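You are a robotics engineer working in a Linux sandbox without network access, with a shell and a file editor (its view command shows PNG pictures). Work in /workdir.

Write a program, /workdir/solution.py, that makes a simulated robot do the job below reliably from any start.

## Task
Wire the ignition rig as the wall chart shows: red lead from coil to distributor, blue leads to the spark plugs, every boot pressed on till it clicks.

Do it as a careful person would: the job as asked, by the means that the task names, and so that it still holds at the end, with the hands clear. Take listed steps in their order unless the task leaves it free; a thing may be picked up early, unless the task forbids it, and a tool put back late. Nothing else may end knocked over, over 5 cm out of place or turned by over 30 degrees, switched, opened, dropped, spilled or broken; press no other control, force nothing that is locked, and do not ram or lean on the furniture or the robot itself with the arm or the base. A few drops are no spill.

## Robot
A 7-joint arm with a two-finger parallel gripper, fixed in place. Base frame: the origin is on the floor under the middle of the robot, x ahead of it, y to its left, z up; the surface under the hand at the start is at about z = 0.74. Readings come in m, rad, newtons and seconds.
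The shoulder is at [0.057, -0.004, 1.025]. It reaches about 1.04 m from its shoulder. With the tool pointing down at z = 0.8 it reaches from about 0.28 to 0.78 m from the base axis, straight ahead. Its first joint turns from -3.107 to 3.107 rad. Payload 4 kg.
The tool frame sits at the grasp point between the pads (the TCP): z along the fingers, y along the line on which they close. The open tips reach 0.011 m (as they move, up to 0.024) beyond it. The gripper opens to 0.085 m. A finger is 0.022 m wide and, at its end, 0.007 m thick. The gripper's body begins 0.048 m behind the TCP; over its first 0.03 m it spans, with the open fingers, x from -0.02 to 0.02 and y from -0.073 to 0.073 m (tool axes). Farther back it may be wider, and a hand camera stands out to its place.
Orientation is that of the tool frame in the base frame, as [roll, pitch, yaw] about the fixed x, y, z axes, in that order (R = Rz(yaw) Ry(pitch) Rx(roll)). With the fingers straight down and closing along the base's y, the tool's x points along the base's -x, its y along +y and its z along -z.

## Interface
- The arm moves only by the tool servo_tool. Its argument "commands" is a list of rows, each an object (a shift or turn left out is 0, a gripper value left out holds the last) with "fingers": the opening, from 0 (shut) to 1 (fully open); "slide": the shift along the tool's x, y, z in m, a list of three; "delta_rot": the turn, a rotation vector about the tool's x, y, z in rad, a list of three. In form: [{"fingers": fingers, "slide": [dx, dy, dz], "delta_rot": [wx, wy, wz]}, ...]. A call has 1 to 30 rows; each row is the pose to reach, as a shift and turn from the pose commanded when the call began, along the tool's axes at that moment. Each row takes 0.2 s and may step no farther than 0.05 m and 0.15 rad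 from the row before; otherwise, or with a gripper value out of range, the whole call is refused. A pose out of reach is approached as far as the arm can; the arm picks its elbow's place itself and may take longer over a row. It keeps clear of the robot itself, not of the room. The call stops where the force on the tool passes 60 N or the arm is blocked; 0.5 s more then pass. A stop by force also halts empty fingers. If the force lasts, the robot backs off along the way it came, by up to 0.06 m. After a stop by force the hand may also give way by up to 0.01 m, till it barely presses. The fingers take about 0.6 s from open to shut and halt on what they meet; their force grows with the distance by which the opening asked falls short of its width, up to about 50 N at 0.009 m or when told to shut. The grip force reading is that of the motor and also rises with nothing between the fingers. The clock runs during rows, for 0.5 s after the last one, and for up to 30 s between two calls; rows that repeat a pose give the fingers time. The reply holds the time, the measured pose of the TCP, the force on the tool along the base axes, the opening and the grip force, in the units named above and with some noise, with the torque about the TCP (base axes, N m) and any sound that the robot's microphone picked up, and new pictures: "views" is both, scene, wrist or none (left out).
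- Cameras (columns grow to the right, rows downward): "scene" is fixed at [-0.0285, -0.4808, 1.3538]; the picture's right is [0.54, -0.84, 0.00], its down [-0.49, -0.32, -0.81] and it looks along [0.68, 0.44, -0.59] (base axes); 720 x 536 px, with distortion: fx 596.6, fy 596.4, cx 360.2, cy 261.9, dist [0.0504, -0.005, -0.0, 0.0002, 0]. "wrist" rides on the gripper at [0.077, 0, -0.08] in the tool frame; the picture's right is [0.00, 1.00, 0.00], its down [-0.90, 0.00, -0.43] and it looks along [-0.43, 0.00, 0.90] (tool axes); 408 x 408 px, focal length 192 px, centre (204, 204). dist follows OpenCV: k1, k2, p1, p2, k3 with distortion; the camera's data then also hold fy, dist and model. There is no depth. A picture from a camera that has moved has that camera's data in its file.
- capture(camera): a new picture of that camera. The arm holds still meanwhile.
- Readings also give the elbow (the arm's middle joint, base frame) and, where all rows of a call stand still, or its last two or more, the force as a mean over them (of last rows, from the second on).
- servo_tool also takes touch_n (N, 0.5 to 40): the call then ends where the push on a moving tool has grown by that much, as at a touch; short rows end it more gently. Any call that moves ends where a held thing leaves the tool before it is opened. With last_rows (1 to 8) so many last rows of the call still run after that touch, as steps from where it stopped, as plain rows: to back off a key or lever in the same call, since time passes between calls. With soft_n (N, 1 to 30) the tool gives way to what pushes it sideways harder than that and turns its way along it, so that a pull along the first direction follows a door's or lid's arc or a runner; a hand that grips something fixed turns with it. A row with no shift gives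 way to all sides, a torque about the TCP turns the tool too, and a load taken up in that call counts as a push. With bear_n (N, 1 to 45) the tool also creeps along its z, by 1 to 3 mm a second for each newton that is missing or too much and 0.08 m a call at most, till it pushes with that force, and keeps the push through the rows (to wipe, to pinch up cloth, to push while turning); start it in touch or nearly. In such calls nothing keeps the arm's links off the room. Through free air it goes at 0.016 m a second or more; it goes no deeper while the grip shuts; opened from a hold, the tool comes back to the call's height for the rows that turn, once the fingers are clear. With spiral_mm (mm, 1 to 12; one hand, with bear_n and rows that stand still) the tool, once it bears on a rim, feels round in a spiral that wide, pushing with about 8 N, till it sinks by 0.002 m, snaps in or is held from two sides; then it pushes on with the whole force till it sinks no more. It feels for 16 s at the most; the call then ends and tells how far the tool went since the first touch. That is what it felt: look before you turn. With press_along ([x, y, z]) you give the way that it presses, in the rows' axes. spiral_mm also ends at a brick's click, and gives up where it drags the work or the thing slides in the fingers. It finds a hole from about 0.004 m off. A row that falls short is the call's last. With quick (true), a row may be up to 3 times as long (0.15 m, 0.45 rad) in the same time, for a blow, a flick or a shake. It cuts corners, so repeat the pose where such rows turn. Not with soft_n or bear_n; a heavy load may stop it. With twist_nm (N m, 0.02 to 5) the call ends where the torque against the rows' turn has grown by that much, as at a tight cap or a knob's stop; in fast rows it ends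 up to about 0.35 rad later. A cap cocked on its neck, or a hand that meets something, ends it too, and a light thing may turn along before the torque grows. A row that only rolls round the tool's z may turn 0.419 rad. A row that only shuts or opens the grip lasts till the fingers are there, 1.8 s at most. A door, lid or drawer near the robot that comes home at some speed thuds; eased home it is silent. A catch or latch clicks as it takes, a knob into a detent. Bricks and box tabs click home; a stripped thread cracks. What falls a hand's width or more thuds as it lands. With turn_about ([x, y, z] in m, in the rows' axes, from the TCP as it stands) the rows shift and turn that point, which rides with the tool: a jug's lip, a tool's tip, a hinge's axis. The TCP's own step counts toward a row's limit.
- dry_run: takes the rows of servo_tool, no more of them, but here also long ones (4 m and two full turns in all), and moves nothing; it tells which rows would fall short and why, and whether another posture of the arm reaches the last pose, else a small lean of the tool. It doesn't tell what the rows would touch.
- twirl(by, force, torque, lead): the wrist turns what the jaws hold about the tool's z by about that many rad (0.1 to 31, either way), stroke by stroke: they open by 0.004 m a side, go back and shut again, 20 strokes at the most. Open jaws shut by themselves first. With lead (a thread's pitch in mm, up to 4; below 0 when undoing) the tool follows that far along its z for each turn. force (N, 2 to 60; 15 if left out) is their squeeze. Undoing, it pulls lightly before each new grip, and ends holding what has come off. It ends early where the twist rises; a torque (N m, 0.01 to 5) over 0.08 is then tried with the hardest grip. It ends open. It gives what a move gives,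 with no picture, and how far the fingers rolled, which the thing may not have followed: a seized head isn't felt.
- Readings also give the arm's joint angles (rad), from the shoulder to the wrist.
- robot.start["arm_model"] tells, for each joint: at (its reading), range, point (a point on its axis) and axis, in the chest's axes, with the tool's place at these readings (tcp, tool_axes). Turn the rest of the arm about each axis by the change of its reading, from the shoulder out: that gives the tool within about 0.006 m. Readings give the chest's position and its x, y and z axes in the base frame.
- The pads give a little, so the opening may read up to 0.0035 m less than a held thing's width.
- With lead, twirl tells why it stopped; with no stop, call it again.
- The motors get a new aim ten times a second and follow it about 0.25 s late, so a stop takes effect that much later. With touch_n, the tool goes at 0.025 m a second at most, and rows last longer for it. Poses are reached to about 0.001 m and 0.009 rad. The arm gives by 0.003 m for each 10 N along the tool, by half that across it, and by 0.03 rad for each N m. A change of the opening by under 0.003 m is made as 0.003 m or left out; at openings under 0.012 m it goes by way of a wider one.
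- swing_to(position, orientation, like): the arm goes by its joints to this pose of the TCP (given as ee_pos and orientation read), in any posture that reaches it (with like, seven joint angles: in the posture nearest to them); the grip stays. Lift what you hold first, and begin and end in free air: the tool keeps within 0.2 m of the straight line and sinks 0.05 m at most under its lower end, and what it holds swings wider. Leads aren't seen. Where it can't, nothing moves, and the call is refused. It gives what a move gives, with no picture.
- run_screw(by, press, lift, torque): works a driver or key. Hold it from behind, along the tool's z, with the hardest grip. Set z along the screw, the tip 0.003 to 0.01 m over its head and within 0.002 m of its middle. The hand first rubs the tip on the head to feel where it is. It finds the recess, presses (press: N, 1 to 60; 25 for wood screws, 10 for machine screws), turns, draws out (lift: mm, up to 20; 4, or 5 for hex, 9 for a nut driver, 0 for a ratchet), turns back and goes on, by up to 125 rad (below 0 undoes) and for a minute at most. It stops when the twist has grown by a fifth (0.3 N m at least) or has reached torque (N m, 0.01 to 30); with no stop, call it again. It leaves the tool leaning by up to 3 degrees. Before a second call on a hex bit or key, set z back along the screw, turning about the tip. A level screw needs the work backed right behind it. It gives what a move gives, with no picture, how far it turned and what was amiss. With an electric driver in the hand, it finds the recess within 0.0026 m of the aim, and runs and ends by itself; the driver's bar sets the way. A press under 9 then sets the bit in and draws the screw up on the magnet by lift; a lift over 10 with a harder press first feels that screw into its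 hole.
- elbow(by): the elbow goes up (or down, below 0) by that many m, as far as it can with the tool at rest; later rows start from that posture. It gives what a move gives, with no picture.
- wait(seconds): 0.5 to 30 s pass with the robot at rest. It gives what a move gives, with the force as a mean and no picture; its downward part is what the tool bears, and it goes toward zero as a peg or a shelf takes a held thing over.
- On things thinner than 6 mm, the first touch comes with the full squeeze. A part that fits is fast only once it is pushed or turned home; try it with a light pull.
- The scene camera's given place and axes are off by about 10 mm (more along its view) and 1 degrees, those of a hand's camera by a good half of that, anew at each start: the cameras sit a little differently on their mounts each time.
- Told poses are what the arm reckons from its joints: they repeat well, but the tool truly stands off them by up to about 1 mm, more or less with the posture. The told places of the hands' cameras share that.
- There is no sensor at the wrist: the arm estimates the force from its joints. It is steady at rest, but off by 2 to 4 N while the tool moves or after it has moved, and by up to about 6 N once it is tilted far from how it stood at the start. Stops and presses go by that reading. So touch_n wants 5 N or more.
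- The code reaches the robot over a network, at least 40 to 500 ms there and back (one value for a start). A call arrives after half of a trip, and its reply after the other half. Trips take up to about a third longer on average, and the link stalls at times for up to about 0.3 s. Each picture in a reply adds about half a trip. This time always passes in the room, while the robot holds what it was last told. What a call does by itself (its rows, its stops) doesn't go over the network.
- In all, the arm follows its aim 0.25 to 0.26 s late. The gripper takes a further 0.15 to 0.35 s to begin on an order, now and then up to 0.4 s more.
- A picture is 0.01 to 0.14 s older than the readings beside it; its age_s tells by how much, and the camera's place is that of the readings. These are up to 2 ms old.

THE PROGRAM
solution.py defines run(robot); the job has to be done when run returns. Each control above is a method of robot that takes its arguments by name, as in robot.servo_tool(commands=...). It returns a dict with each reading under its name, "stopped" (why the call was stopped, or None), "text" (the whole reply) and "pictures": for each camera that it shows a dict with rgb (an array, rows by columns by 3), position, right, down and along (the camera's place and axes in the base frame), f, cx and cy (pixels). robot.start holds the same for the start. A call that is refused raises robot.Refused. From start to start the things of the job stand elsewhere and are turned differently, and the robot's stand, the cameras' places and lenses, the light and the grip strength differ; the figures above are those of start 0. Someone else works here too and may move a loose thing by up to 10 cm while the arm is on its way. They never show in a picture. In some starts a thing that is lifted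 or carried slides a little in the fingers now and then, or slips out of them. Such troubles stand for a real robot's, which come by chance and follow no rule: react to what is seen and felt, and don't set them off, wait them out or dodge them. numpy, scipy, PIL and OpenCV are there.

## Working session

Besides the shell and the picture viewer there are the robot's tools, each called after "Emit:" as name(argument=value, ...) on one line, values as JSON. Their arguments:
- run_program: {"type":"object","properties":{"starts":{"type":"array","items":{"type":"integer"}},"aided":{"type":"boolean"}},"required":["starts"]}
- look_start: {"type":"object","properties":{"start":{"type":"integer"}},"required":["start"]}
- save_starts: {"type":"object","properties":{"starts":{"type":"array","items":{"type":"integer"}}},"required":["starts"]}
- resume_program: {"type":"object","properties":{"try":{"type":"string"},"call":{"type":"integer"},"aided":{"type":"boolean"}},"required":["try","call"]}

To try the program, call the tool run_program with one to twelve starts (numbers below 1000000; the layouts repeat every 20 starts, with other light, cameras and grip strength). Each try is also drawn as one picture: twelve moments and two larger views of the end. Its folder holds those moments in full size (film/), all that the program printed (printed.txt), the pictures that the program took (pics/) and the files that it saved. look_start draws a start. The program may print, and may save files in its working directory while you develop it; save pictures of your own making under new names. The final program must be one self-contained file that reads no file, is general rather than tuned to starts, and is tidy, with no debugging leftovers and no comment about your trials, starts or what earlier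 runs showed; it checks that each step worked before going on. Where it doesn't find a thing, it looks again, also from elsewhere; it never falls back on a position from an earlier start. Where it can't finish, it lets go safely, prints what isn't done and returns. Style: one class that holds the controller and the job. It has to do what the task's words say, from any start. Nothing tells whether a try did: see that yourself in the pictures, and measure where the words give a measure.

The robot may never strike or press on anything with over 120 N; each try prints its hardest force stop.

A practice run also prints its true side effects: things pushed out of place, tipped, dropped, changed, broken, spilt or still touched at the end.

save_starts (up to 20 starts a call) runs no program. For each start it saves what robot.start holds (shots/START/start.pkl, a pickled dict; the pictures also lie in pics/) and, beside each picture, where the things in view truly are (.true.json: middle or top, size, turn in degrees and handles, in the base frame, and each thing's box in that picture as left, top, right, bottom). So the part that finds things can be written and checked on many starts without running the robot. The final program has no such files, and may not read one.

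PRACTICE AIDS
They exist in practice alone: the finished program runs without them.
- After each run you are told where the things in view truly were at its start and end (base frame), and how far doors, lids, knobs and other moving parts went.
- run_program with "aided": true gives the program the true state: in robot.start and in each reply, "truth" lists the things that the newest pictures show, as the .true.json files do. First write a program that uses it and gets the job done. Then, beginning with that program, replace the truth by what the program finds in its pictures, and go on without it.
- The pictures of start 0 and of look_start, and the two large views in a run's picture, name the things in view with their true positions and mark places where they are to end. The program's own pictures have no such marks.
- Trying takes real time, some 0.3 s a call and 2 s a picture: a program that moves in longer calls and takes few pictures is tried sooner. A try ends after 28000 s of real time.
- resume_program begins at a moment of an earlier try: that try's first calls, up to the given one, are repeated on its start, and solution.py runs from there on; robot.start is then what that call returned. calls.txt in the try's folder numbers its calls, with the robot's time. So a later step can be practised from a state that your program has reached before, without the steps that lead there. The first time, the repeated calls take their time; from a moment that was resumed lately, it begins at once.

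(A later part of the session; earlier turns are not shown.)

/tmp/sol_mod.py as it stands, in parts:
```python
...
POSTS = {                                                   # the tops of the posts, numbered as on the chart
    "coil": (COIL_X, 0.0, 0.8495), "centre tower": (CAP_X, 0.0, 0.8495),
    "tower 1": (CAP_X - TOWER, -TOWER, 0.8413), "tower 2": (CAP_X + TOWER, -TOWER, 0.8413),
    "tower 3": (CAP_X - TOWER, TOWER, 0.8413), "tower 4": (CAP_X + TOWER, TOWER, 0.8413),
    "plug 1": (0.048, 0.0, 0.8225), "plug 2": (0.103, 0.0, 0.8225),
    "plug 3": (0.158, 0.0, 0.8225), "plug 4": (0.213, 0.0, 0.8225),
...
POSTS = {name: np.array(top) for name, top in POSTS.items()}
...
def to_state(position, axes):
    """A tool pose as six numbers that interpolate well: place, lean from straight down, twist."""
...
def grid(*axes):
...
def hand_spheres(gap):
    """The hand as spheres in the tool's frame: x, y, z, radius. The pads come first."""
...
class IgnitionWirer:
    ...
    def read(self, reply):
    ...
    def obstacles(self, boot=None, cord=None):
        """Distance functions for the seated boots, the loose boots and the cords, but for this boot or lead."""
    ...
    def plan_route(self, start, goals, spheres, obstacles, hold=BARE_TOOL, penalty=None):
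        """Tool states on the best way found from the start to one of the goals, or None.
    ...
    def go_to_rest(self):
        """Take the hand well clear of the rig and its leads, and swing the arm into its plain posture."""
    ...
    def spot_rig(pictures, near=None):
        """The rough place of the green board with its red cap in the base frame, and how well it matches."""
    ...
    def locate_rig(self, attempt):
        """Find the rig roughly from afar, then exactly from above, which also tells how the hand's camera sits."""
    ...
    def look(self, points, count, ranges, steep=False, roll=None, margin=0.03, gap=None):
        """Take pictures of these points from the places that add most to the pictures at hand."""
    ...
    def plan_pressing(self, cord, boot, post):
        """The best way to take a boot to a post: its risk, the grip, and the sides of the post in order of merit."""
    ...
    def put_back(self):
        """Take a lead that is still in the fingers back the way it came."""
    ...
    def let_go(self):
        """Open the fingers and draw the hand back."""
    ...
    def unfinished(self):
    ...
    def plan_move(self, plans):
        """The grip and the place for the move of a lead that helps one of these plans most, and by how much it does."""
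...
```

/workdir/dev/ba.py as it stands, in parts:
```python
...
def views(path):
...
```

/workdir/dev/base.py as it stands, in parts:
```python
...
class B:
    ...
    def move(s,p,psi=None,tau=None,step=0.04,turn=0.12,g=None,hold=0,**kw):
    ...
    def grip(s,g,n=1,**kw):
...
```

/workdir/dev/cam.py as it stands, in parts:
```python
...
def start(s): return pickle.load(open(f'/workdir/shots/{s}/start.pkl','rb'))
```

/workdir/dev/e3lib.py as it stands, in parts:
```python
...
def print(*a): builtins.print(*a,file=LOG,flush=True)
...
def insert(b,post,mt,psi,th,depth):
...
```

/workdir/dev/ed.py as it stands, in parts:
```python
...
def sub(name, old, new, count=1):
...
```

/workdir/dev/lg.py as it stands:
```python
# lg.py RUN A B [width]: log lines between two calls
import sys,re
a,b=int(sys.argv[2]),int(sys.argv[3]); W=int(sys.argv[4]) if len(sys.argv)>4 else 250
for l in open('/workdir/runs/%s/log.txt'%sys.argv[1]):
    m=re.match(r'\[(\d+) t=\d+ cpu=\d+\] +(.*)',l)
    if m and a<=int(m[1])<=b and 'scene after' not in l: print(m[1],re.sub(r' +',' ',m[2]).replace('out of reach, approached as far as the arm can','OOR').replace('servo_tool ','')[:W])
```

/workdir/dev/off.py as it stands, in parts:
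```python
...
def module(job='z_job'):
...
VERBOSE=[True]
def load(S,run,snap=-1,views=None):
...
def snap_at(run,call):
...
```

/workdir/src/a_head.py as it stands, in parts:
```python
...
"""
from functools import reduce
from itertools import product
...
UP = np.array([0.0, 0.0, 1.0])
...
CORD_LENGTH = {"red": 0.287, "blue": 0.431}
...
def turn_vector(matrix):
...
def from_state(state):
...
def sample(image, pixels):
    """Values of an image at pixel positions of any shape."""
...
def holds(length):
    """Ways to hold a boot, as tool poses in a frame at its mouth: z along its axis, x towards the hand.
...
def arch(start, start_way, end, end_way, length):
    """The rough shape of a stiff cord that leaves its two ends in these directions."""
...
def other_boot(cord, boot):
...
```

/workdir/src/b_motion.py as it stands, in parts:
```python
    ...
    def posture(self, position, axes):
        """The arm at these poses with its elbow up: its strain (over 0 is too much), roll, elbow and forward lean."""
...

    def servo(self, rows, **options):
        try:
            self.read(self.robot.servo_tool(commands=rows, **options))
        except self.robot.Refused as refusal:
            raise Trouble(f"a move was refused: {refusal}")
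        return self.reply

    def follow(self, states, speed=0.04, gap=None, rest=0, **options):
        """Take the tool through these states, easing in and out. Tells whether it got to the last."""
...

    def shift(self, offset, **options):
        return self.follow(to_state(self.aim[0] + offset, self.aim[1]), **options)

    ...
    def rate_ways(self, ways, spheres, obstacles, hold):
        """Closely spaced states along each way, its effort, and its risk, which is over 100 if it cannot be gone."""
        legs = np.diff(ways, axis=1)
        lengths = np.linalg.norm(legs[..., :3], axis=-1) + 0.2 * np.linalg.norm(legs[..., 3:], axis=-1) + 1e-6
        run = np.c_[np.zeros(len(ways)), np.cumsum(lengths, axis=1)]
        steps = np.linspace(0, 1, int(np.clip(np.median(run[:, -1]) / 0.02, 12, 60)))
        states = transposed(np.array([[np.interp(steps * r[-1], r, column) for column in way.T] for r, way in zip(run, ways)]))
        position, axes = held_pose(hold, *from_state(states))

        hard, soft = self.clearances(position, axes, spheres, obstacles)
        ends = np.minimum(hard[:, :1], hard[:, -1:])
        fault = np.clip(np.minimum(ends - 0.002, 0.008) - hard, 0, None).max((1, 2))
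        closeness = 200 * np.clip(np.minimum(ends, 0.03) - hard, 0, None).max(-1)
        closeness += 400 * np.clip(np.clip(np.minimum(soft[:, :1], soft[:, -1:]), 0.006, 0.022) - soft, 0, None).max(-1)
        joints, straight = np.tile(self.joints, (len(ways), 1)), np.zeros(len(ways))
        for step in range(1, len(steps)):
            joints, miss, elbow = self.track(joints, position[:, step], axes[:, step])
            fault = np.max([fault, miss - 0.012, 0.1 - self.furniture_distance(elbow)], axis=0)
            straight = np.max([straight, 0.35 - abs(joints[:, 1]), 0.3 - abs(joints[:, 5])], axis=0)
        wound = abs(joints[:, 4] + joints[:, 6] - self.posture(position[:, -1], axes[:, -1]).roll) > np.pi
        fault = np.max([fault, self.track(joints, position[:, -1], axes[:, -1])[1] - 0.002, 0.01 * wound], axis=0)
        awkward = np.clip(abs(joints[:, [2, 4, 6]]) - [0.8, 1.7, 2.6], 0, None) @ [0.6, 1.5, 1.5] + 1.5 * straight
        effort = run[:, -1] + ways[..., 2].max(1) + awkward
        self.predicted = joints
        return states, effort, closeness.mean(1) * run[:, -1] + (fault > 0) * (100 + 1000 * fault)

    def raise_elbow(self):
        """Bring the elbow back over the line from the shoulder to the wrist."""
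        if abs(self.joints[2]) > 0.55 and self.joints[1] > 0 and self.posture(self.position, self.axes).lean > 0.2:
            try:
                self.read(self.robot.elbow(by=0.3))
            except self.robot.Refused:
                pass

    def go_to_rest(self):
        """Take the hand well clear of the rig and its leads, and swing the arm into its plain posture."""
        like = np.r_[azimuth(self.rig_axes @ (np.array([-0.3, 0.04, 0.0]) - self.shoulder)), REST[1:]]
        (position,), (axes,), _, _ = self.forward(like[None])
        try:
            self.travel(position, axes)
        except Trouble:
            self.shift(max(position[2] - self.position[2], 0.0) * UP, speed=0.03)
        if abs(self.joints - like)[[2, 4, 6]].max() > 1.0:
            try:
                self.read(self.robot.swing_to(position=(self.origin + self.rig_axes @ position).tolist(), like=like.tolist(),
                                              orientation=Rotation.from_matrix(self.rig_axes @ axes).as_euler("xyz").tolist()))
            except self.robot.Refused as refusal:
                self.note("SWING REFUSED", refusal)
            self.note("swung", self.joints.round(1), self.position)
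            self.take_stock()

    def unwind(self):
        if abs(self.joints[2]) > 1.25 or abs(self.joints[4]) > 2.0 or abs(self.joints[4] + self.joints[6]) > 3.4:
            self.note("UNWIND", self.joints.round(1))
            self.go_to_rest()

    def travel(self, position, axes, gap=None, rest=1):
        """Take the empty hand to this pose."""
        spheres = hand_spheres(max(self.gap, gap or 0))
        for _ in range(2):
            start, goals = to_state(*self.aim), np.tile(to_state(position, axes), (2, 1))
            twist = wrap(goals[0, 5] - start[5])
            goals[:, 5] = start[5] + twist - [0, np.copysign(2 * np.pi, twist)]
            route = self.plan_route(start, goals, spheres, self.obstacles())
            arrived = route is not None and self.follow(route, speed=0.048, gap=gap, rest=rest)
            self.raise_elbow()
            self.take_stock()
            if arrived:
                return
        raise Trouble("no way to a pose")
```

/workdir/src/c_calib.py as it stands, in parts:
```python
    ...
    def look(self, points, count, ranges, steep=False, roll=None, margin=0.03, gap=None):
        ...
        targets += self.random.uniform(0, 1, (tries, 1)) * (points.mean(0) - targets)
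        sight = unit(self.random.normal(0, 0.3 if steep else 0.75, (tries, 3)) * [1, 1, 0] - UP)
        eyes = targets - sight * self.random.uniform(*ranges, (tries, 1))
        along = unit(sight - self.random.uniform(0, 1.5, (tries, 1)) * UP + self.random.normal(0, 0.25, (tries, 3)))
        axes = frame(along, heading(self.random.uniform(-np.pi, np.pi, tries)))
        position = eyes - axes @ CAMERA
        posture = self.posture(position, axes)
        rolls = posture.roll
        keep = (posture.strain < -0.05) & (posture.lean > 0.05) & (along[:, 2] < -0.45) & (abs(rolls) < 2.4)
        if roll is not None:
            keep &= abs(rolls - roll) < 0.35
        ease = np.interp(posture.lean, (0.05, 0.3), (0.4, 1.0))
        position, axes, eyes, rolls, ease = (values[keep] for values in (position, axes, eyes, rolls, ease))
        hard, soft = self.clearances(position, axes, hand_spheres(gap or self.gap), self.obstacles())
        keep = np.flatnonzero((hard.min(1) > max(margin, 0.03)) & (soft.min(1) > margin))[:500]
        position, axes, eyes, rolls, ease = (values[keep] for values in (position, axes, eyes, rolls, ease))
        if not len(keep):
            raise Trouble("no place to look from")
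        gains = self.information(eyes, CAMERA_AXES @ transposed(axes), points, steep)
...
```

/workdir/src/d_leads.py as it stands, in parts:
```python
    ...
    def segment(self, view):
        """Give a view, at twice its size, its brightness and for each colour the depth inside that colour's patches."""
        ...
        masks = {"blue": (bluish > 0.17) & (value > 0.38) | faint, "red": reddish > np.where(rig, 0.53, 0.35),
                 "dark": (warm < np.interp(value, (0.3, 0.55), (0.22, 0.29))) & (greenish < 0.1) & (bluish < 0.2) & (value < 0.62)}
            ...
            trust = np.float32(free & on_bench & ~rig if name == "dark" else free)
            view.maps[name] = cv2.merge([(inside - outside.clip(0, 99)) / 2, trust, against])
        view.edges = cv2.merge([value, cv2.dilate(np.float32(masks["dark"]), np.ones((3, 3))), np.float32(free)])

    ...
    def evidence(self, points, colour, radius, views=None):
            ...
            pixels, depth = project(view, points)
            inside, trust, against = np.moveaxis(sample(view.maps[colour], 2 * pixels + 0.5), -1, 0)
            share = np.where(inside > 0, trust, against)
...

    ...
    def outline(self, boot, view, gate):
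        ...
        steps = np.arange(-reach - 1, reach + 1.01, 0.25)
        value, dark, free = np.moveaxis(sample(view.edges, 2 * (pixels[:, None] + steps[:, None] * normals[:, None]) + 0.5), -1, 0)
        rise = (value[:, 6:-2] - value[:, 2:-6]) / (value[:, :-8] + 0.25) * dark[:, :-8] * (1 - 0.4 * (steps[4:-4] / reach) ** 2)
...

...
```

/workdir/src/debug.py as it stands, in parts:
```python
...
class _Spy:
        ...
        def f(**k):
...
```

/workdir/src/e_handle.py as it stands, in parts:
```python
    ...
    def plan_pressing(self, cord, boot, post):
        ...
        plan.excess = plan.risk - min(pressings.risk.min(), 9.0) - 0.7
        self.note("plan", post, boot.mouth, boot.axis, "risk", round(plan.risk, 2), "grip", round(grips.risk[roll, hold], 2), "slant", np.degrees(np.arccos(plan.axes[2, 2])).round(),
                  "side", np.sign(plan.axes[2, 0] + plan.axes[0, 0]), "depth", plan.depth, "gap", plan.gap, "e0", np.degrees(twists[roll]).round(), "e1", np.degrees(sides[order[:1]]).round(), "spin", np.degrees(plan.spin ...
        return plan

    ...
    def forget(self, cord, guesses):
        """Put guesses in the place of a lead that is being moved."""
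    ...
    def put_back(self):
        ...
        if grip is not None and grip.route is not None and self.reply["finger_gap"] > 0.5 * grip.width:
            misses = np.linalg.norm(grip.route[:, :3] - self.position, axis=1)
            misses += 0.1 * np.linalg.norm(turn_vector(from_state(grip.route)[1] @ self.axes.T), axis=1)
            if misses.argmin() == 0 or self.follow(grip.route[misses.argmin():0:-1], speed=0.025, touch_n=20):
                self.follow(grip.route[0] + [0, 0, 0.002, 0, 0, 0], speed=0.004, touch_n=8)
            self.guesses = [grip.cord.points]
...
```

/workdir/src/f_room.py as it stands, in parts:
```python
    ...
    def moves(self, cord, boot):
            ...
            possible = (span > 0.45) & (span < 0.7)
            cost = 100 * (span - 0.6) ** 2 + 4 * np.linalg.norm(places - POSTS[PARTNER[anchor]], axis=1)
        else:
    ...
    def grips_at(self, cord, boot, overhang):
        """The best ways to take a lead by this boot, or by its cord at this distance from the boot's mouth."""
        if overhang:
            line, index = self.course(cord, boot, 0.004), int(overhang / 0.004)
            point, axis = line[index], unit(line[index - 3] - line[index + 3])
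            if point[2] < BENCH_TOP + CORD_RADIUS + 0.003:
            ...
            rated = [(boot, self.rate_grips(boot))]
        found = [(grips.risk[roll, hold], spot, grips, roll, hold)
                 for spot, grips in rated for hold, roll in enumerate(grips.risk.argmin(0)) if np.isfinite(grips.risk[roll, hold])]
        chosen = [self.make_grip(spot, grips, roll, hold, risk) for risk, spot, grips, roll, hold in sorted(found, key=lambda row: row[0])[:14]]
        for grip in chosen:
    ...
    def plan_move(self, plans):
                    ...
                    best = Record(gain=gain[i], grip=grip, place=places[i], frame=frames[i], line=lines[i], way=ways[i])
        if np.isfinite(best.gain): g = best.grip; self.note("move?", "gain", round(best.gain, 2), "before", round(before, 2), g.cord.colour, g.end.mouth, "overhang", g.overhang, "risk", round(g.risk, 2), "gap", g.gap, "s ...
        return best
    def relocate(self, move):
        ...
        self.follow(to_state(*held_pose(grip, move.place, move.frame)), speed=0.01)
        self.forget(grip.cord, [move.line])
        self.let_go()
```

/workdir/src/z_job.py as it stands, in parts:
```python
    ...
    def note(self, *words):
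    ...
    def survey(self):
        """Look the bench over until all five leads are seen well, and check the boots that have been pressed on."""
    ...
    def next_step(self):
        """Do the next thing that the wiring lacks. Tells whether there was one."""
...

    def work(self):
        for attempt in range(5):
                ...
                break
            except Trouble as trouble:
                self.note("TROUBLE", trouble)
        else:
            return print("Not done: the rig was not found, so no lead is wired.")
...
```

View /tmp/m.png

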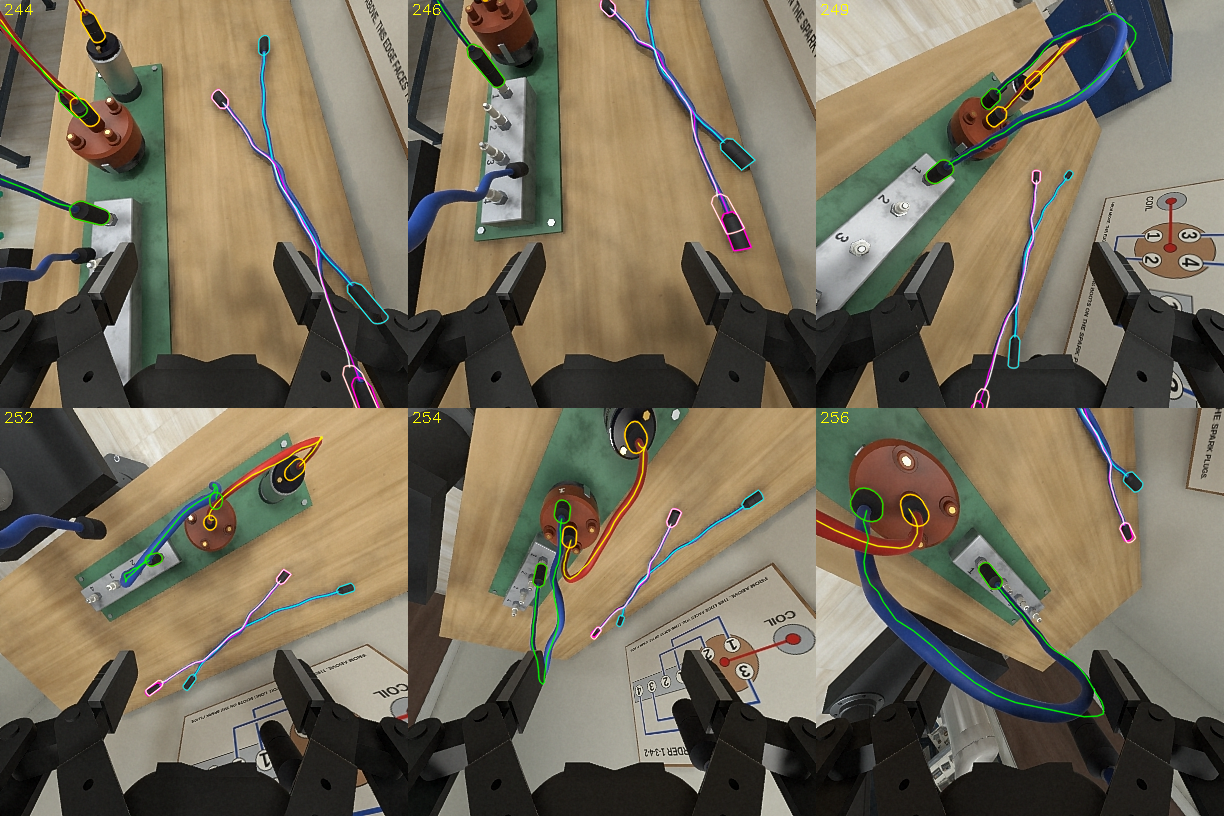

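```bash
cd /workdir; cat dev/off.py | head -50; sed -n '/def segment/,/def silhouette/p' src/d_leads.py | sed -n '9,24p'; cat > /tmp/mem.py <<'E'
import sys; sys.path.insert(0,'/workdir/dev')
from off import *
import tracemalloc,resource
S=module(); VERBOSE[0]=False
run='016_start26'; k=snap_at(run,24)
w,L,pics=load(S,run,k)
print('rss0',resource.getrusage(0).ru_maxrss/1e3)
def m(name,f):
    tracemalloc.start(); t=time.time(); r=f(); c,p=tracemalloc.get_traced_memory(); tracemalloc.stop(); print(name,'kept %.0f peak %.0f MB'%(c/1e6,p/1e6),'%.1fs'%(time.time()-t),'rss',resource.getrusage(0).ru_maxrss/1e3); return r
m('segment',lambda:[w.segment(v) for v in w.views])
m('spot_boots',w.spot_boots)
m('find',w.find_leads)
m('spot_rig',lambda:w.spot_rig([w.views[0].picture]))
c=w.unfinished()[0]
p=m('plan',lambda:w.plan_pressing(c,c.boots[0],'coil')); p.weight=0
m('move',lambda:w.plan_move([p]))
w.travel=lambda *a,**k:None; w.take_view=lambda:None; w.unwind=lambda:None; w.set_gap=lambda g:None
m('look',lambda:w.look(S.grid(np.arange(-0.45, 0.5, 0.1), np.arange(-0.06, 0.33, 0.09), [0.75]),6,ranges=(0.26,0.45)))
m('route',lambda:w.plan_route(S.to_state(*w.aim),S.to_state(*w.aim)[None]+[0.5,0,0,0,0,2],S.hand_spheres(0.08),w.obstacles()))
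E
python3 /tmp/mem.py
```

```text
# offline helpers: rebuild the controller's state from a run's log
import numpy as _n; _n.set_printoptions(legacy="1.25")
import sys,pickle,glob,json,numpy as np,cv2,importlib,types,time
np.set_printoptions(suppress=True,precision=4,linewidth=200)
def module(job='z_job'):
    src=''.join(open(f).read() for f in sorted(glob.glob('/workdir/src/[a-y]_*.py'))+['/workdir/src/%s.py'%job])
    open('/tmp/sol_mod.py','w').write(src); sys.path.insert(0,'/tmp'); sys.dont_write_bytecode=True
    import sol_mod; sol_mod.IgnitionWirer.note=lambda s,*w: print('   note:',*w) if VERBOSE[0] else None; sol_mod.IgnitionWirer.snap=lambda s,t:None
    return sol_mod
VERBOSE=[True]
def load(S,run,snap=-1,views=None):
    L=pickle.load(open('/workdir/runs/%s/log.pkl'%run,'rb')); sn=L['snaps'][snap]
    r=types.SimpleNamespace(start=L['start'],Refused=RuntimeError); w=S.IgnitionWirer(r)
    w.reply=sn['reply']; w.mount=sn['mount']; w.set_frame(sn['place']); w.front,w.wall=sn['front'],sn['wall']; w.seated=sn['seated']; w.gap=sn['gap']
    w.cords,w.boots=sn['model']
    for k,v in sn.get('more',{}).items(): setattr(w,k,v)
    fs=sorted(glob.glob('/workdir/runs/%s/pics/*.png'%run),key=lambda f:(int(f.split('/')[-1].split('_')[0]),f))[-len(L['pics']):]
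    pics={p['call']:p for c,p in L['pics'] if c=='wrist'}
    for f,(c,p) in zip(fs,L['pics']):
        p['file']=f
        if c=='wrist' and p['call'] in (views or sn['views']): p['rgb']=cv2.imread(f)[...,::-1].copy()
    w.views=[w.make_view(pics[c]) for c in (views or sn['views']) if c in pics]
    return w,L,pics
def truth(w,layout):
    out={}
    for c in ('scene','wrist'):
        for f in glob.glob('/workdir/shots/%d/pics/*%s*.true.json'%(layout,c)):
            for t in json.load(open(f))['things']: out[json.dumps(t['centre'])+t['name']]=t
    return list(out.values())
def overlay(S,w,v,sc=2,crop=None,extra=()):
    im=cv2.resize(v.picture['rgb'],None,fx=sc,fy=sc,interpolation=cv2.INTER_CUBIC).copy()
    cols=[(255,255,0),(0,255,0),(0,255,255),(255,0,255),(255,255,255),(255,128,0)]
    P=lambda X:np.int32(np.round((S.project(v,X)[0]*sc+(sc-1)/2)*16))
    def boot(b,c):
        ring=S.RING@S.frame(b.axis,[0.3,0.5,0.8]).T
        X=np.vstack([b.mouth-s*b.axis+r*ring for s,r in ((0,0.0095),(b.length-0.006,0.0095),(b.length,0.0055))])
        if S.project(v,X)[1].min()>0.02: cv2.polylines(im,[cv2.convexHull(P(X))],True,c,1,cv2.LINE_AA,4)
    for b in list(w.boots)+list(extra): boot(b,(255,0,0))
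    for k,c in enumerate(w.cords):
        ok=S.project(v,c.points)[1]>0.02
        cv2.polylines(im,[P(c.points[ok])],False,cols[k%6],1,cv2.LINE_AA,4)
        for b in c.boots: boot(b,cols[k%6])
    cv2.putText(im,str(v.picture.get('call')),(3,14),0,0.5,(255,255,0),1)
    return im if crop is None else im[crop[1]*sc:crop[3]*sc,crop[0]*sc:crop[2]*sc]
def mont(ims,cols,out='/tmp/m.png'):
    h=max(i.shape[0] for i in ims); wd=max(i.shape[1] for i in ims); M=np.zeros((h*((len(ims)+cols-1)//cols),wd*cols,3),np.uint8)
    for k,i in enumerate(ims): M[k//cols*h:k//cols*h+i.shape[0],k%cols*wd:k%cols*wd+i.shape[1]]=i
    cv2.imwrite(out,M[...,::-1])

def snap_at(run,call):
        bluish, reddish = (blue - (red + green) / 2) / (blue + 0.1), (red - green) / (red + 0.1)

        grey = (warm < 0.22) & (greenish < 0.1) & (bluish < 0.17)
        lower = (grey & (value < 0.72) | (value < 0.25)).astype(np.uint8)
        lower[:2 * CLEAR_ROWS - 40] = 0
        labels = cv2.connectedComponents(cv2.morphologyEx(lower, cv2.MORPH_OPEN, np.ones((5, 5))))[1]
        hand = np.isin(labels, labels[-1][labels[-1] > 0])
        free = cv2.dilate(hand.astype(np.uint8), np.ones((15, 15))) == 0
        rig = self.silhouette(view, [(radius + 0.002) * RING[:, None] + [(x, y, BOXES[0][3]), (x, y, top)]
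                                     for x, y, radius, top in DRUMS])
        left, right, half, top = BOXES[1]
        block = self.silhouette(view, [grid((left, right), (-half, half), (BOXES[0][3], top))])
        rays = np.c_[(grid(*[np.arange(204) * 2.0] * 2)[:, ::-1] - view.centre) / view.f, np.ones(204 ** 2)] @ view.axes
        ground = view.position + rays * (BENCH_TOP - view.position[2]) / np.minimum(rays[:, 2:], -1e-3)
        on_bench = (abs(ground[:, 0]) < BENCH_END + 0.01) & (ground[:, 1] > self.front) & (ground[:, 1] < self.wall + 0.1)
        on_bench = cv2.resize(on_bench.astype(np.uint8).reshape(204, 204), value.shape) > 0
rss0 102.34
segment kept 192 peak 244 MB 0.3s rss 350.664
spot_boots kept 0 peak 88 MB 1.9s rss 398.916
find kept 0 peak 88 MB 6.5s rss 409.692
spot_rig kept 0 peak 22 MB 1.0s rss 409.692
plan kept 0 peak 14 MB 0.2s rss 409.692
move kept 0 peak 14 MB 1.4s rss 409.692
look kept 0 peak 8 MB 0.1s rss 409.692
route kept 0 peak 56 MB 1.2s rss 409.692
```

```bash
cd /workdir; python3 dev/lg.py 016_start27 220 368 230 | grep -v route; python3 dev/scenes.py 016_start27 220 370 0.44
```

```text
220 pressed tower 1 True [ 0.1 -0.4 1. ] [-1.3 -2.8 9.3] 0.0175
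238 leads [('red', 0.53, ['coil', 'centre tower']), ('blue', 0.51, ['tower 1', 0.43]), ('blue', 0.73, [0.73, 0.83]), ('blue', 0.72, [0.79, 0.66]), ('blue', 0.72, [0.78, 0.7])] 10
238 plan plug 1 [0.0593 0.1618 0.7429] [ 0.0003 0.0097 -1. ] risk 0.59 grip 0.56 slant 60.0 side -1.0 depth 0.011 gap 0.036 e0 -17.0 e1 [-110.] spin [-93.] swing -42.0
238 choice [0.0593 0.1618 0.7429] [(-0.1, 0.0)]
243 refit -0.29 there -0.64 moved 3.2 turned 1.0 doubt 2.02
243 TROUBLE the boot is not where it was
257 leads [('red', 0.45, ['coil', 'centre tower']), ('blue', 0.54, ['tower 1', 0.38]), ('blue', 0.77, [0.78, 0.86]), ('blue', 0.77, [0.82, 0.78]), ('blue', 0.7, [0.79, 0.83])] 10
257 plan plug 1 [-0.0031 0.2905 0.744 ] [ 0.0125 0.4251 -0.9051] risk 0.67 grip 0.51 slant 42.0 side 1.0 depth 0.011 gap 0.036 e0 -172.0 e1 [70.] spin [-118.] swing -65.0
257 choice [-0.0031 0.2905 0.744 ] [(-0.0, 0.0)]
262 refit 0.3 there 0.26 moved 1.1 turned 3.2 doubt 0.41
262 plan plug 1 [-0.004 0.2916 0.7441] [-0.0166 0.4522 -0.8918] risk 0.64 grip 0.48 slant 42.0 side 1.0 depth 0.011 gap 0.036 e0 -168.0 e1 [70.] spin [-122.] swing -65.0
265 refit 0.4 there -0.23 moved 0.4 turned 0.5 doubt 0.28
266 TROUBLE the boot is not where it was
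280 leads [('red', 0.55, ['coil', 'centre tower']), ('blue', 0.6, ['tower 1', 0.48]), ('blue', 0.78, [0.78, 0.87]), ('blue', 0.77, [0.81, 0.64]), ('blue', 0.75, [0.82, 0.5])] 10
280 plan plug 1 [-0.0044 0.2909 0.7463] [-0.0222 0.4557 -0.8898] risk 2.23 grip 2.08 slant 42.0 side 1.0 depth 0.011 gap 0.036 e0 -177.0 e1 [70.] spin [-113.] swing -65.0
280 choice [-0.0044 0.2909 0.7463] [(1.5, 0.0)]
280 move? gain 3.95 before 8.5 blue [-0.0044 0.2909 0.7463] overhang 0.116 risk 0.17 gap 0.024 slant 80.0 depth 0.011 to [-0.36 0.137] [-0.0896 -0.0226]
280 relocate
285 at boot [-1.4 0.3 0.2] [-1.6 -0.5 0.6] [ 0. 1.1 0.1 1.6 -1.5 1.4 0.2]
286 closed 0.0055 57.0 [-2.3 -0.6 0.2]
311 leads [('red', 0.52, ['coil', 'centre tower']), ('blue', 0.61, ['tower 1', 0.79]), ('blue', 0.71, [0.73, 0.85]), ('blue', 0.64, [0.8, 0.79]), ('blue', 0.64, [0.75, 0.82])] 10
311 plan plug 1 [-0.176 0.1156 0.7491] [-0.8191 -0.4601 -0.3427] risk 1.19 grip 1.16 slant 60.0 side 1.0 depth 0.0075 gap 0.036 e0 -141.0 e1 [50.] spin [-169.] swing -113.0
311 choice [-0.176 0.1156 0.7491] [(0.5, 0.0)]
315 refit 0.7 there 0.59 moved 0.8 turned 0.8 doubt 0.23
315 plan plug 1 [-0.1759 0.1154 0.7497] [-0.8229 -0.4557 -0.3395] risk 1.06 grip 1.03 slant 60.0 side 1.0 depth 0.0075 gap 0.036 e0 -141.0 e1 [50.] spin [-169.] swing -113.0
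317 refit 0.77 there 0.59 moved 0.3 turned 0.5 doubt 0.18
319 at boot [-0.1 0.6 -0.2] [-2.5 2. 0.7] [ 0.4 0.9 -0.5 1.5 0.4 0.6 1.1]
320 closed 0.0187 56.4 [-2.3 1.8 0.9]
328 felt plug 1 [ 0.1 -0.6 6.5] [0.0008, -0.0012, -0.0077] [-2.1 1.3 0.3] it sank and bears again, or is h
331 pressed plug 1 True [ 0.6 -0.3 1.7] [-1.1 -1.8 18.8] 0.0187
352 leads [('red', 0.48, ['coil', 'centre tower']), ('blue', 0.56, ['tower 1', 'plug 1']), ('blue', 0.74, [0.87, 0.67]), ('blue', 0.73, [0.72, 0.86]), ('blue', 0.7, [0.62, 0.76])] 10
352 plan tower 2 [-0.1962 0.143 0.7518] [-0.9941 -0.0018 0.1082] risk 2.79 grip 2.76 slant 42.0 side 1.0 depth 0.005 gap 0.036 e0 170.0 e1 [-90.] spin [100.] swing 29.0
352 plan tower 2 [-0.3095 0.1357 0.7492] [-0.9895 0.0793 -0.1206] risk 1.76 grip 1.75 slant 50.0 side 1.0 depth 0.0075 gap 0.036 e0 -175.0 e1 [-90.] spin [85.] swing 39.0
352 plan tower 2 [0.0847 0.2027 0.7504] [-0.9644 0.2644 0.0036] risk 0.66 grip 0.61 slant 60.0 side 1.0 depth 0.0075 gap 0.036 e0 165.0 e1 [-90.] spin [105.] swing 27.0
352 choice [0.0847 0.2027 0.7504] [(2.1, 0.0), (1.1, 0.0), (-0.0, 0.0)]
356 refit 0.65 there 0.59 moved 1.7 turned 1.0 doubt 0.24
356 plan tower 2 [0.0849 0.203 0.7496] [-0.9624 0.2706 -0.0256] risk 0.66 grip 0.62 slant 50.0 side 1.0 depth 0.0075 gap 0.036 e0 164.0 e1 [-90.] spin [106.] swing 27.0
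359 refit 0.75 there 0.59 moved 0.6 turned 0.6 doubt 0.23
361 at boot [ 0.1 -0.9 -0.6] [-0.9 -0.4 0.9] [-0.1 0.9 -0.1 1.9 -1.3 0.6 2.5]
362 closed 0.0175 56.8 [-1.2 0.2 1. ]
364 ! {'stopped': "stopped in row 15: the force on the tool changed by as much as was asked; the commanded pose now lies on the row's line, as far along as the tool got"} [-0.4, -3.8, -2.3]
365 TROUBLE the lead caught on its way
```

View /tmp/m.png

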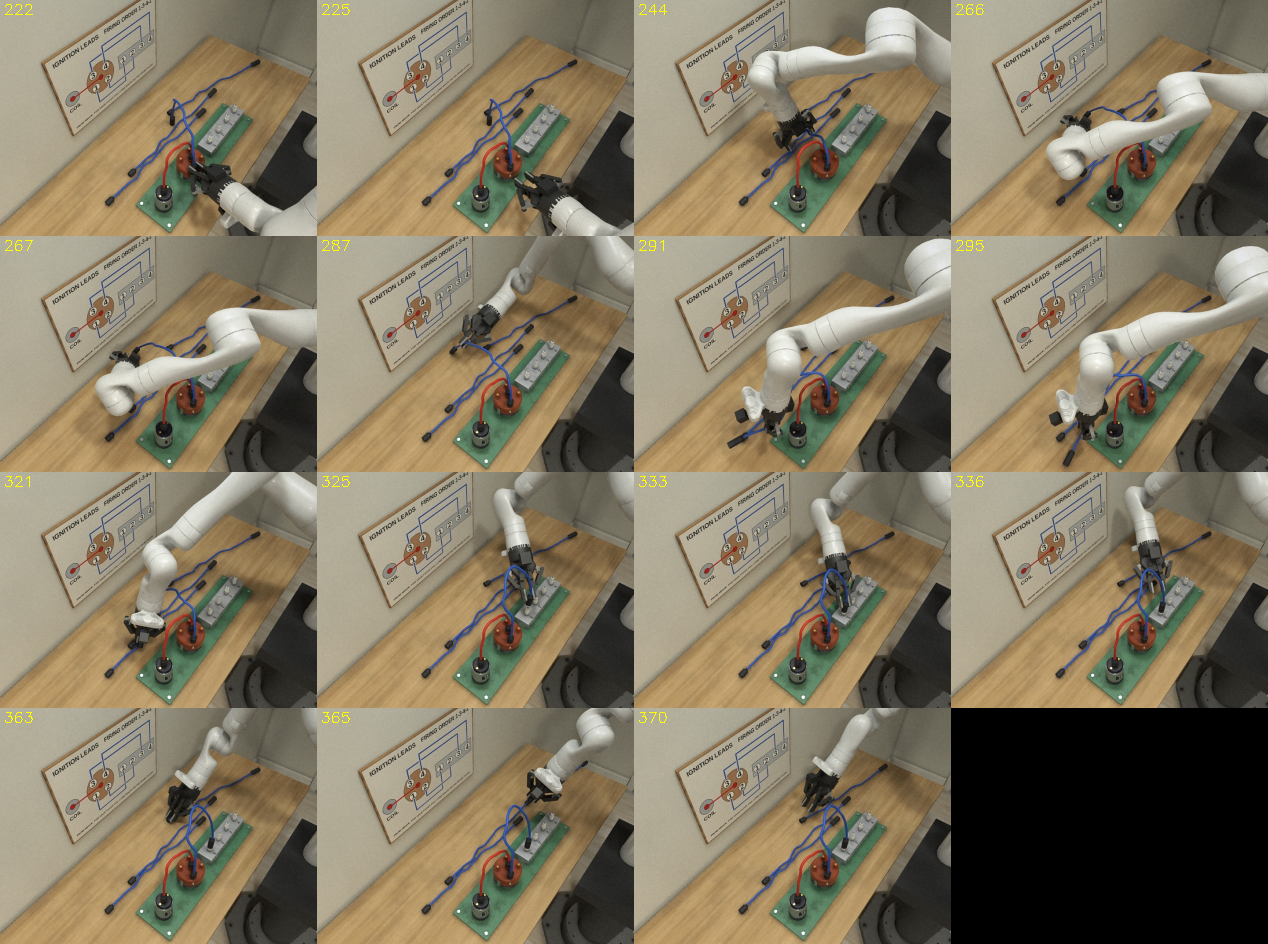

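```bash
cd /workdir; cat > /tmp/e1.py <<'E'
import sys; sys.path.insert(0,'/workdir/dev')
from ed import *
A,B,C,D,E,F,Z=['/workdir/src/'+n for n in ('a_head.py','b_motion.py','c_calib.py','d_leads.py','e_handle.py','f_room.py','z_job.py')]
# memory
sub(D,"view.maps[name] = cv2.merge([(inside - outside.clip(0, 99)) / 2, trust, against])","view.maps[name] = np.int16(100 * cv2.merge([(inside - outside).clip(-99, 99) / 2, trust, against]))")
sub(D,"view.edges = cv2.merge([value, cv2.dilate(np.float32(masks[\"dark\"]), np.ones((3, 3))), np.float32(free)])","view.edges = np.int16(1000 * cv2.merge([value, cv2.dilate(np.float32(masks[\"dark\"]), np.ones((3, 3))), np.float32(free)]))")
sub(D,"np.moveaxis(sample(view.maps[colour], 2 * pixels + 0.5), -1, 0)","np.moveaxis(sample(view.maps[colour], 2 * pixels + 0.5), -1, 0) / np.float32(100)")
sub(D,"value, dark, free = np.moveaxis(sample(view.edges, 2 * (pixels[:, None] + steps[:, None] * normals[:, None]) + 0.5), -1, 0)",
      "across = pixels[:, None] + steps[:, None] * normals[:, None]\n        value, dark, free = np.moveaxis(sample(view.edges, 2 * across + 0.5), -1, 0) / 1000")
# posture
sub(B,"""    def servo(self, rows""",'''    def backward(self, elbow):
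        """How far the elbow gets behind the robot on its left, where the robot's own body is in the way."""
        x, y, _ = np.moveaxis(self.origin + elbow @ self.rig_axes.T, -1, 0)
        return np.minimum(0.02 - x, y + 0.04).clip(0)

    def servo(self, rows''')
sub(B,"joints, straight = np.tile(self.joints, (len(ways), 1)), np.zeros(len(ways))","joints, (straight, cramp) = np.tile(self.joints, (len(ways), 1)), np.zeros((2, len(ways)))")
sub(B,"""0.3 - abs(joints[:, 5])], axis=0)
""","""0.3 - abs(joints[:, 5])], axis=0)
            cramp = np.max([cramp, (0.15 - joints[:, 1]).clip(max=0.25), self.backward(elbow)], axis=0)
""")
sub(B,"closeness.mean(1) * run[:, -1] + (fault","closeness.mean(1) * run[:, -1] + 10 * cramp + (fault")
sub(C,"(along[:, 2] < -0.45) & (abs(rolls) < 2.4)\n","(along[:, 2] < -0.45) & (abs(rolls) < 2.4)\n        keep &= self.backward(posture.elbow) == 0\n")
sub(B,"if abs(self.joints - like)[[2, 4, 6]].max() > 1.0:","if abs(self.joints - like).max() > 1.0:")
sub(B,"""            except self.robot.Refused as refusal:
                self.note("SWING REFUSED", refusal)
""","""            except self.robot.Refused:
                self.note("SWING REFUSED")
                return
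""")
sub(B,"""    def unwind(self):
        if abs(self.joints[2]) > 1.25 or abs(self.joints[4]) > 2.0 or abs(self.joints[4] + self.joints[6]) > 3.4:""",
'''    def unwind(self):
        """Return to the plain posture if the arm has wound itself up or leans over backwards."""
        _, shoulder, upper_roll, _, fore_roll, _, hand_roll = self.joints
        if shoulder < 0 or abs(upper_roll) > 1.25 or abs(fore_roll) > 2.0 or abs(fore_roll + hand_roll) > 3.4:''')
sub(B,"""            arrived = route is not None and self.follow(route, speed=0.048, gap=gap, rest=rest)
""","""            arrived = route is not None and self.follow(route, speed=0.048, gap=gap, rest=rest)
            if route is not None and not arrived:
                self.follow(route[max(self.progress(route) - 1, 0)::-1][:5], speed=0.03)
""")
sub(B,"""    def shift(self, offset""",'''    def progress(self, route):
        """The index of the state of a route that the tool is nearest to."""
        position, axes = from_state(route)
        turns = np.linalg.norm(turn_vector(axes @ self.axes.T), axis=1)
        return int((np.linalg.norm(position - self.position, axis=1) + 0.1 * turns).argmin())

    def shift(self, offset''')
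sub(E,"""            misses = np.linalg.norm(grip.route[:, :3] - self.position, axis=1)
            misses += 0.1 * np.linalg.norm(turn_vector(from_state(grip.route)[1] @ self.axes.T), axis=1)
            if misses.argmin() == 0 or self.follow(grip.route[misses.argmin():0:-1], speed=0.025, touch_n=20):
""","""            reached = self.progress(grip.route)
            if reached == 0 or self.follow(grip.route[reached:0:-1], speed=0.025, touch_n=20):
""")
# half-seated moves
sub(F,"cost = 100 * (span - 0.6) ** 2 +","cost = 2 + 100 * (span - 0.6) ** 2 +")
sub(F,"""        found = [(grips.risk[roll, hold], spot, grips, roll, hold)
                 for spot, grips in rated for hold, roll in enumerate(grips.risk.argmin(0)) if np.isfinite(grips.risk[roll, hold])]
""","""        for spot, grips in rated if other_boot(cord, boot).post else ():
            grips.risk[:, holds(spot.length).axes[:, 2, 0] * (spot.way if overhang else 1) < 0] = np.inf
        found = [(grips.risk[roll, hold], spot, grips, roll, hold)
                 for spot, grips in rated for hold, roll in enumerate(grips.risk.argmin(0)) if np.isfinite(grips.risk[roll, hold])]
""")
sub(F,'''"""The best ways to take a lead by this boot, or by its cord at this distance from the boot's mouth."""''',
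'''"""The best ways to take a lead by this boot, or by its cord at this distance from the boot's mouth.

        A cord that rises to a seated boot could hook over the camera, which therefore has to face away from it.
        """''')
sub(F,"""        self.forget(grip.cord, [move.line])
""","""        other, tail = other_boot(grip.cord, grip.end), move.line[int(100 * grip.end.length)]
        rising = arch(other.mouth + other.length * UP, UP, tail, -move.way, CORD_LENGTH[grip.cord.colour])
        self.forget(grip.cord, [move.line, rising] if other.post else [move.line])
""")
# notes on lines of their own
sub(F,"""        if np.isfinite(best.gain): g = best.grip; self.note("move?",""","""        g = getattr(best, "grip", None); g and self.note("move?",""")
sub(Z,"""            except Trouble as trouble:
                self.note("TROUBLE", trouble)
        else:""","""            except Trouble:
                self.note("TROUBLE rig")
                continue
        else:""")
E
python3 /tmp/e1.py; cat build.sh; grep -n "note(\|snap(\|predicted" src/[a-y]_*.py src/z_job.py | cut -c1-110
```

```text
#!/bin/bash
cd /workdir
cat src/[a-y]_*.py src/${1:-z_job}.py src/debug.py > solution.py
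python3 -m py_compile solution.py && wc -l solution.py
src/b_motion.py:190:        self.note("   route", round(cost[order[0]], 2), round(risk[order[0]], 2), spread, 
src/b_motion.py:218:        self.predicted = joints
src/b_motion.py:242:                self.note("SWING REFUSED", refusal)
src/b_motion.py:243:            self.note("swung", self.joints.round(1), self.position)
src/b_motion.py:248:            self.note("UNWIND", self.joints.round(1))
src/c_calib.py:95:        self.note("fit", len(good), len(seen), np.median(misses), values, np.bincount(good))
src/c_calib.py:119:        self.note("bench", self.front, self.wall, profile.min(), profile.max())
src/c_calib.py:131:        self.note("spot", place, match)
src/d_leads.py:218:        if cord.mean() < -0.2 or (fitted.quality > 0.25 and fitted.mouth[2] - seat.mouth[2]
src/d_leads.py:257:        self.note("leads", [(c.colour, round(c.score, 2), [(b.post or round(b.quality, 2)) 
src/e_handle.py:83:        self.note("plan", post, boot.mouth, boot.axis, "risk", round(plan.risk, 2), "grip",
src/e_handle.py:123:        self.note("refit", round(fitted.quality, 2), "there", round(there, 2), "moved", ro
src/e_handle.py:155:        self.note("at boot", ((self.position - pose(0.0)[0]) * 1000).round(1), self.force.
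src/e_handle.py:162:        self.note("closed", self.reply["finger_gap"], self.reply["gripper_force"], self.fo
src/e_handle.py:224:            self.note("felt", post, ((mouth - seat) * 1000).round(1), self.reply.get("the 
src/e_handle.py:231:            self.note("pressed", post, self.clicked, ((self.position - axes @ grip.offset 
src/e_handle.py:252:        self.snap("take " + post)
src/f_room.py:136:        if np.isfinite(best.gain): g = best.grip; self.note("move?", "gain", round(best.gain
src/f_room.py:143:        self.note("relocate")
src/f_room.py:146:        self.snap("move")
src/z_job.py:4:    def note(self, *words):
src/z_job.py:27:            self.snap("survey")
src/z_job.py:52:        self.note("choice", best.end.mouth, [(round(p.excess, 1), round(p.weight, 1)) for p in
src/z_job.py:80:                self.note("TROUBLE", trouble)
src/z_job.py:90:                self.note("TROUBLE", trouble)
src/z_job.py:91:                self.snap("trouble")Traceback (most recent call last):
  File "/tmp/e1.py", line 5, in <module>
    sub(D,"view.maps[name] = cv2.merge([(inside - outside.clip(0, 99)) / 2, trust, against])","view.maps[name] = np.int16(100 * cv2.merge([(inside - outside).clip(-99, 99) / 2, trust, against]))")
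    ~~~^^^^^^^^^^^^^^^^^^^^^^^^^^^^^^^^^^^^^^^^^^^^^^^^^^^^^^^^^^^^^^^^^^^^^^^^^^^^^^^^^^^^^^^^^^^^^^^^^^^^^^^^^^^^^^^^^^^^^^^^^^^^^^^^^^^^^^^^^^^^^^^^^^^^^^^^^^^^^^^^^^^^^^^^^^^^^^^^^^^^^^^^^^^^^
  File "/workdir/dev/ed.py", line 3, in sub
    p='/workdir/src/%s.py'%name; s=open(p).read()
                                   ~~~~^^^
FileNotFoundError: [Errno 2] No such file or directory: '/workdir/src//workdir/src/d_leads.py.py'
```

```bash
cd /workdir; sed -i "s#^A,B,C,D,E,F,Z=.*#A,B,C,D,E,F,Z='a_head b_motion c_calib d_leads e_handle f_room z_job'.split()#" /tmp/e1.py; python3 /tmp/e1.py
cat > /tmp/e2.py <<'E'
import sys; sys.path.insert(0,'/workdir/dev')
from ed import *
sub('z_job','''    def note(self, *words):
        pass

''','')
s=open('/workdir/src/z_job.py').read()
s=s[:s.index('    def work(self):')]+'''    def find_rig(self):
        """Look for the rig, from several places if need be. Tells whether it was found."""
        for attempt in range(5):
            try:
                self.locate_rig(attempt)
            except Trouble:
                self.note("TROUBLE rig")
                continue
            return True
        return False

    def recover(self):
        """Lay down whatever the fingers hold and free the hand."""
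        with suppress(Trouble):
            self.put_back()
        with suppress(Trouble):
            self.let_go()

    def work(self):
        if not self.find_rig():
            print("Not done: the rig was not found, so no lead is wired.")
            return
        setbacks, most, reason = 0, 0, "the steps ran out"
        for _ in range(50):
            try:
                self.survey()
                if not self.next_step():
                    break
            except Trouble as trouble:
                self.note("TROUBLE", trouble)
                self.snap("trouble")
                setbacks, reason = setbacks + 1, trouble
                self.recover()
            if len(self.seated) > most:
                setbacks, most = 0, len(self.seated)
            if setbacks > 7:
                break
        with suppress(Trouble):
            self.go_to_rest()
        empty = [post for post in POSTS if post not in self.seated]
        print(f"Not done ({reason}): no boot is on {', '.join(empty)}." if empty else "Done: all ten boots have clicked on.")


def run(robot):
    IgnitionWirer(robot).work()
'''
open('/workdir/src/z_job.py','w').write(s)
sub('a_head','from functools import reduce','from contextlib import suppress\nfrom functools import reduce')
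E
python3 /tmp/e2.py
cat > final.sh <<'E'
#!/bin/bash
# the job without the development hooks
cd /workdir
cat src/[a-y]_*.py src/z_job.py | grep -v 'self\.note(\|self\.snap(\|self\.predicted' > ${1:-solution.py}
python3 -m py_compile ${1:-solution.py} && wc -l ${1:-solution.py}
E
chmod +x final.sh; ./final.sh /tmp/final.py; ./build.sh; python3 -m pyflakes /tmp/final.py 2>&1 | head; python3 /tmp/mem.py; python3 dev/t_move.py 016_start31:224 016_start27:280 016_start26
```

```text
1577 solution.py
python3.13: No module named pyflakes
rss0 102.16
segment kept 96 peak 154 MB 0.3s rss 263.212
spot_boots kept 0 peak 86 MB 2.1s rss 313.532
find kept 0 peak 86 MB 7.0s rss 321.24
spot_rig kept 0 peak 22 MB 1.0s rss 321.24
plan kept 0 peak 14 MB 0.2s rss 321.24
move kept 0 peak 14 MB 2.8s rss 321.24
look kept 0 peak 9 MB 0.1s rss 321.24
route kept 0 peak 55 MB 1.2s rss 321.24
016_start31:224
    choice [0.0145 0.2297 0.7424] [(1.5, 0.0)]
    move? gain 1.17 before 5.15 blue [-0.1669  0.1615  0.749 ] overhang 0.0 risk 0.68 gap 0.036 slant 60.0 depth 0.0075 to [-0.32   0.237] [0.1787 0.2728]
   -> move gain 1.2 risk 0.7 gap 0.036 1s
016_start27:280
    choice [-0.0044  0.2909  0.7463] [(1.0, 0.0)]
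   -> connect plug 1 risk 2.0 weight 0.0 1s
016_start26
    choice [0.0404 0.252  0.7501] [(4.3, 0.7), (inf, 4.0)]
    move? gain 3.21 before 10.35 blue [0.0114 0.1138 0.7513] overhang 0.0 risk 1.63 gap 0.036 slant 80.0 depth 0.005 to [0.56  0.062] [0.0716 0.169 ]
   -> move gain 3.2 risk 1.6 gap 0.036 2sSorry: IndentationError: unexpected indent (final.py, line 1071)
```

```bash
cd /workdir; python3 - <<'E'
import sys; sys.path.insert(0,'/workdir/dev')
from ed import *
sub('e_handle','''.round(),
                  "side"''','''.round(), "side"''')
E
./final.sh /tmp/final.py; ./build.sh; awk 'length>130' /tmp/final.py | wc -l;  awk 'length>140' /tmp/final.py | wc -l; grep -n "def _note" -A1 src/debug.py | head -3
```

```text
1509 /tmp/final.py
1576 solution.py
10
1
7:def _note(self, *w): print('[%d t=%.0f cpu=%.0f]' % (self._n, self.reply['time_s'], _tm.process_time()), *w, file=_LOG, flush=True)
8-IgnitionWirer.note = _note; IgnitionWirer._n = 0
```

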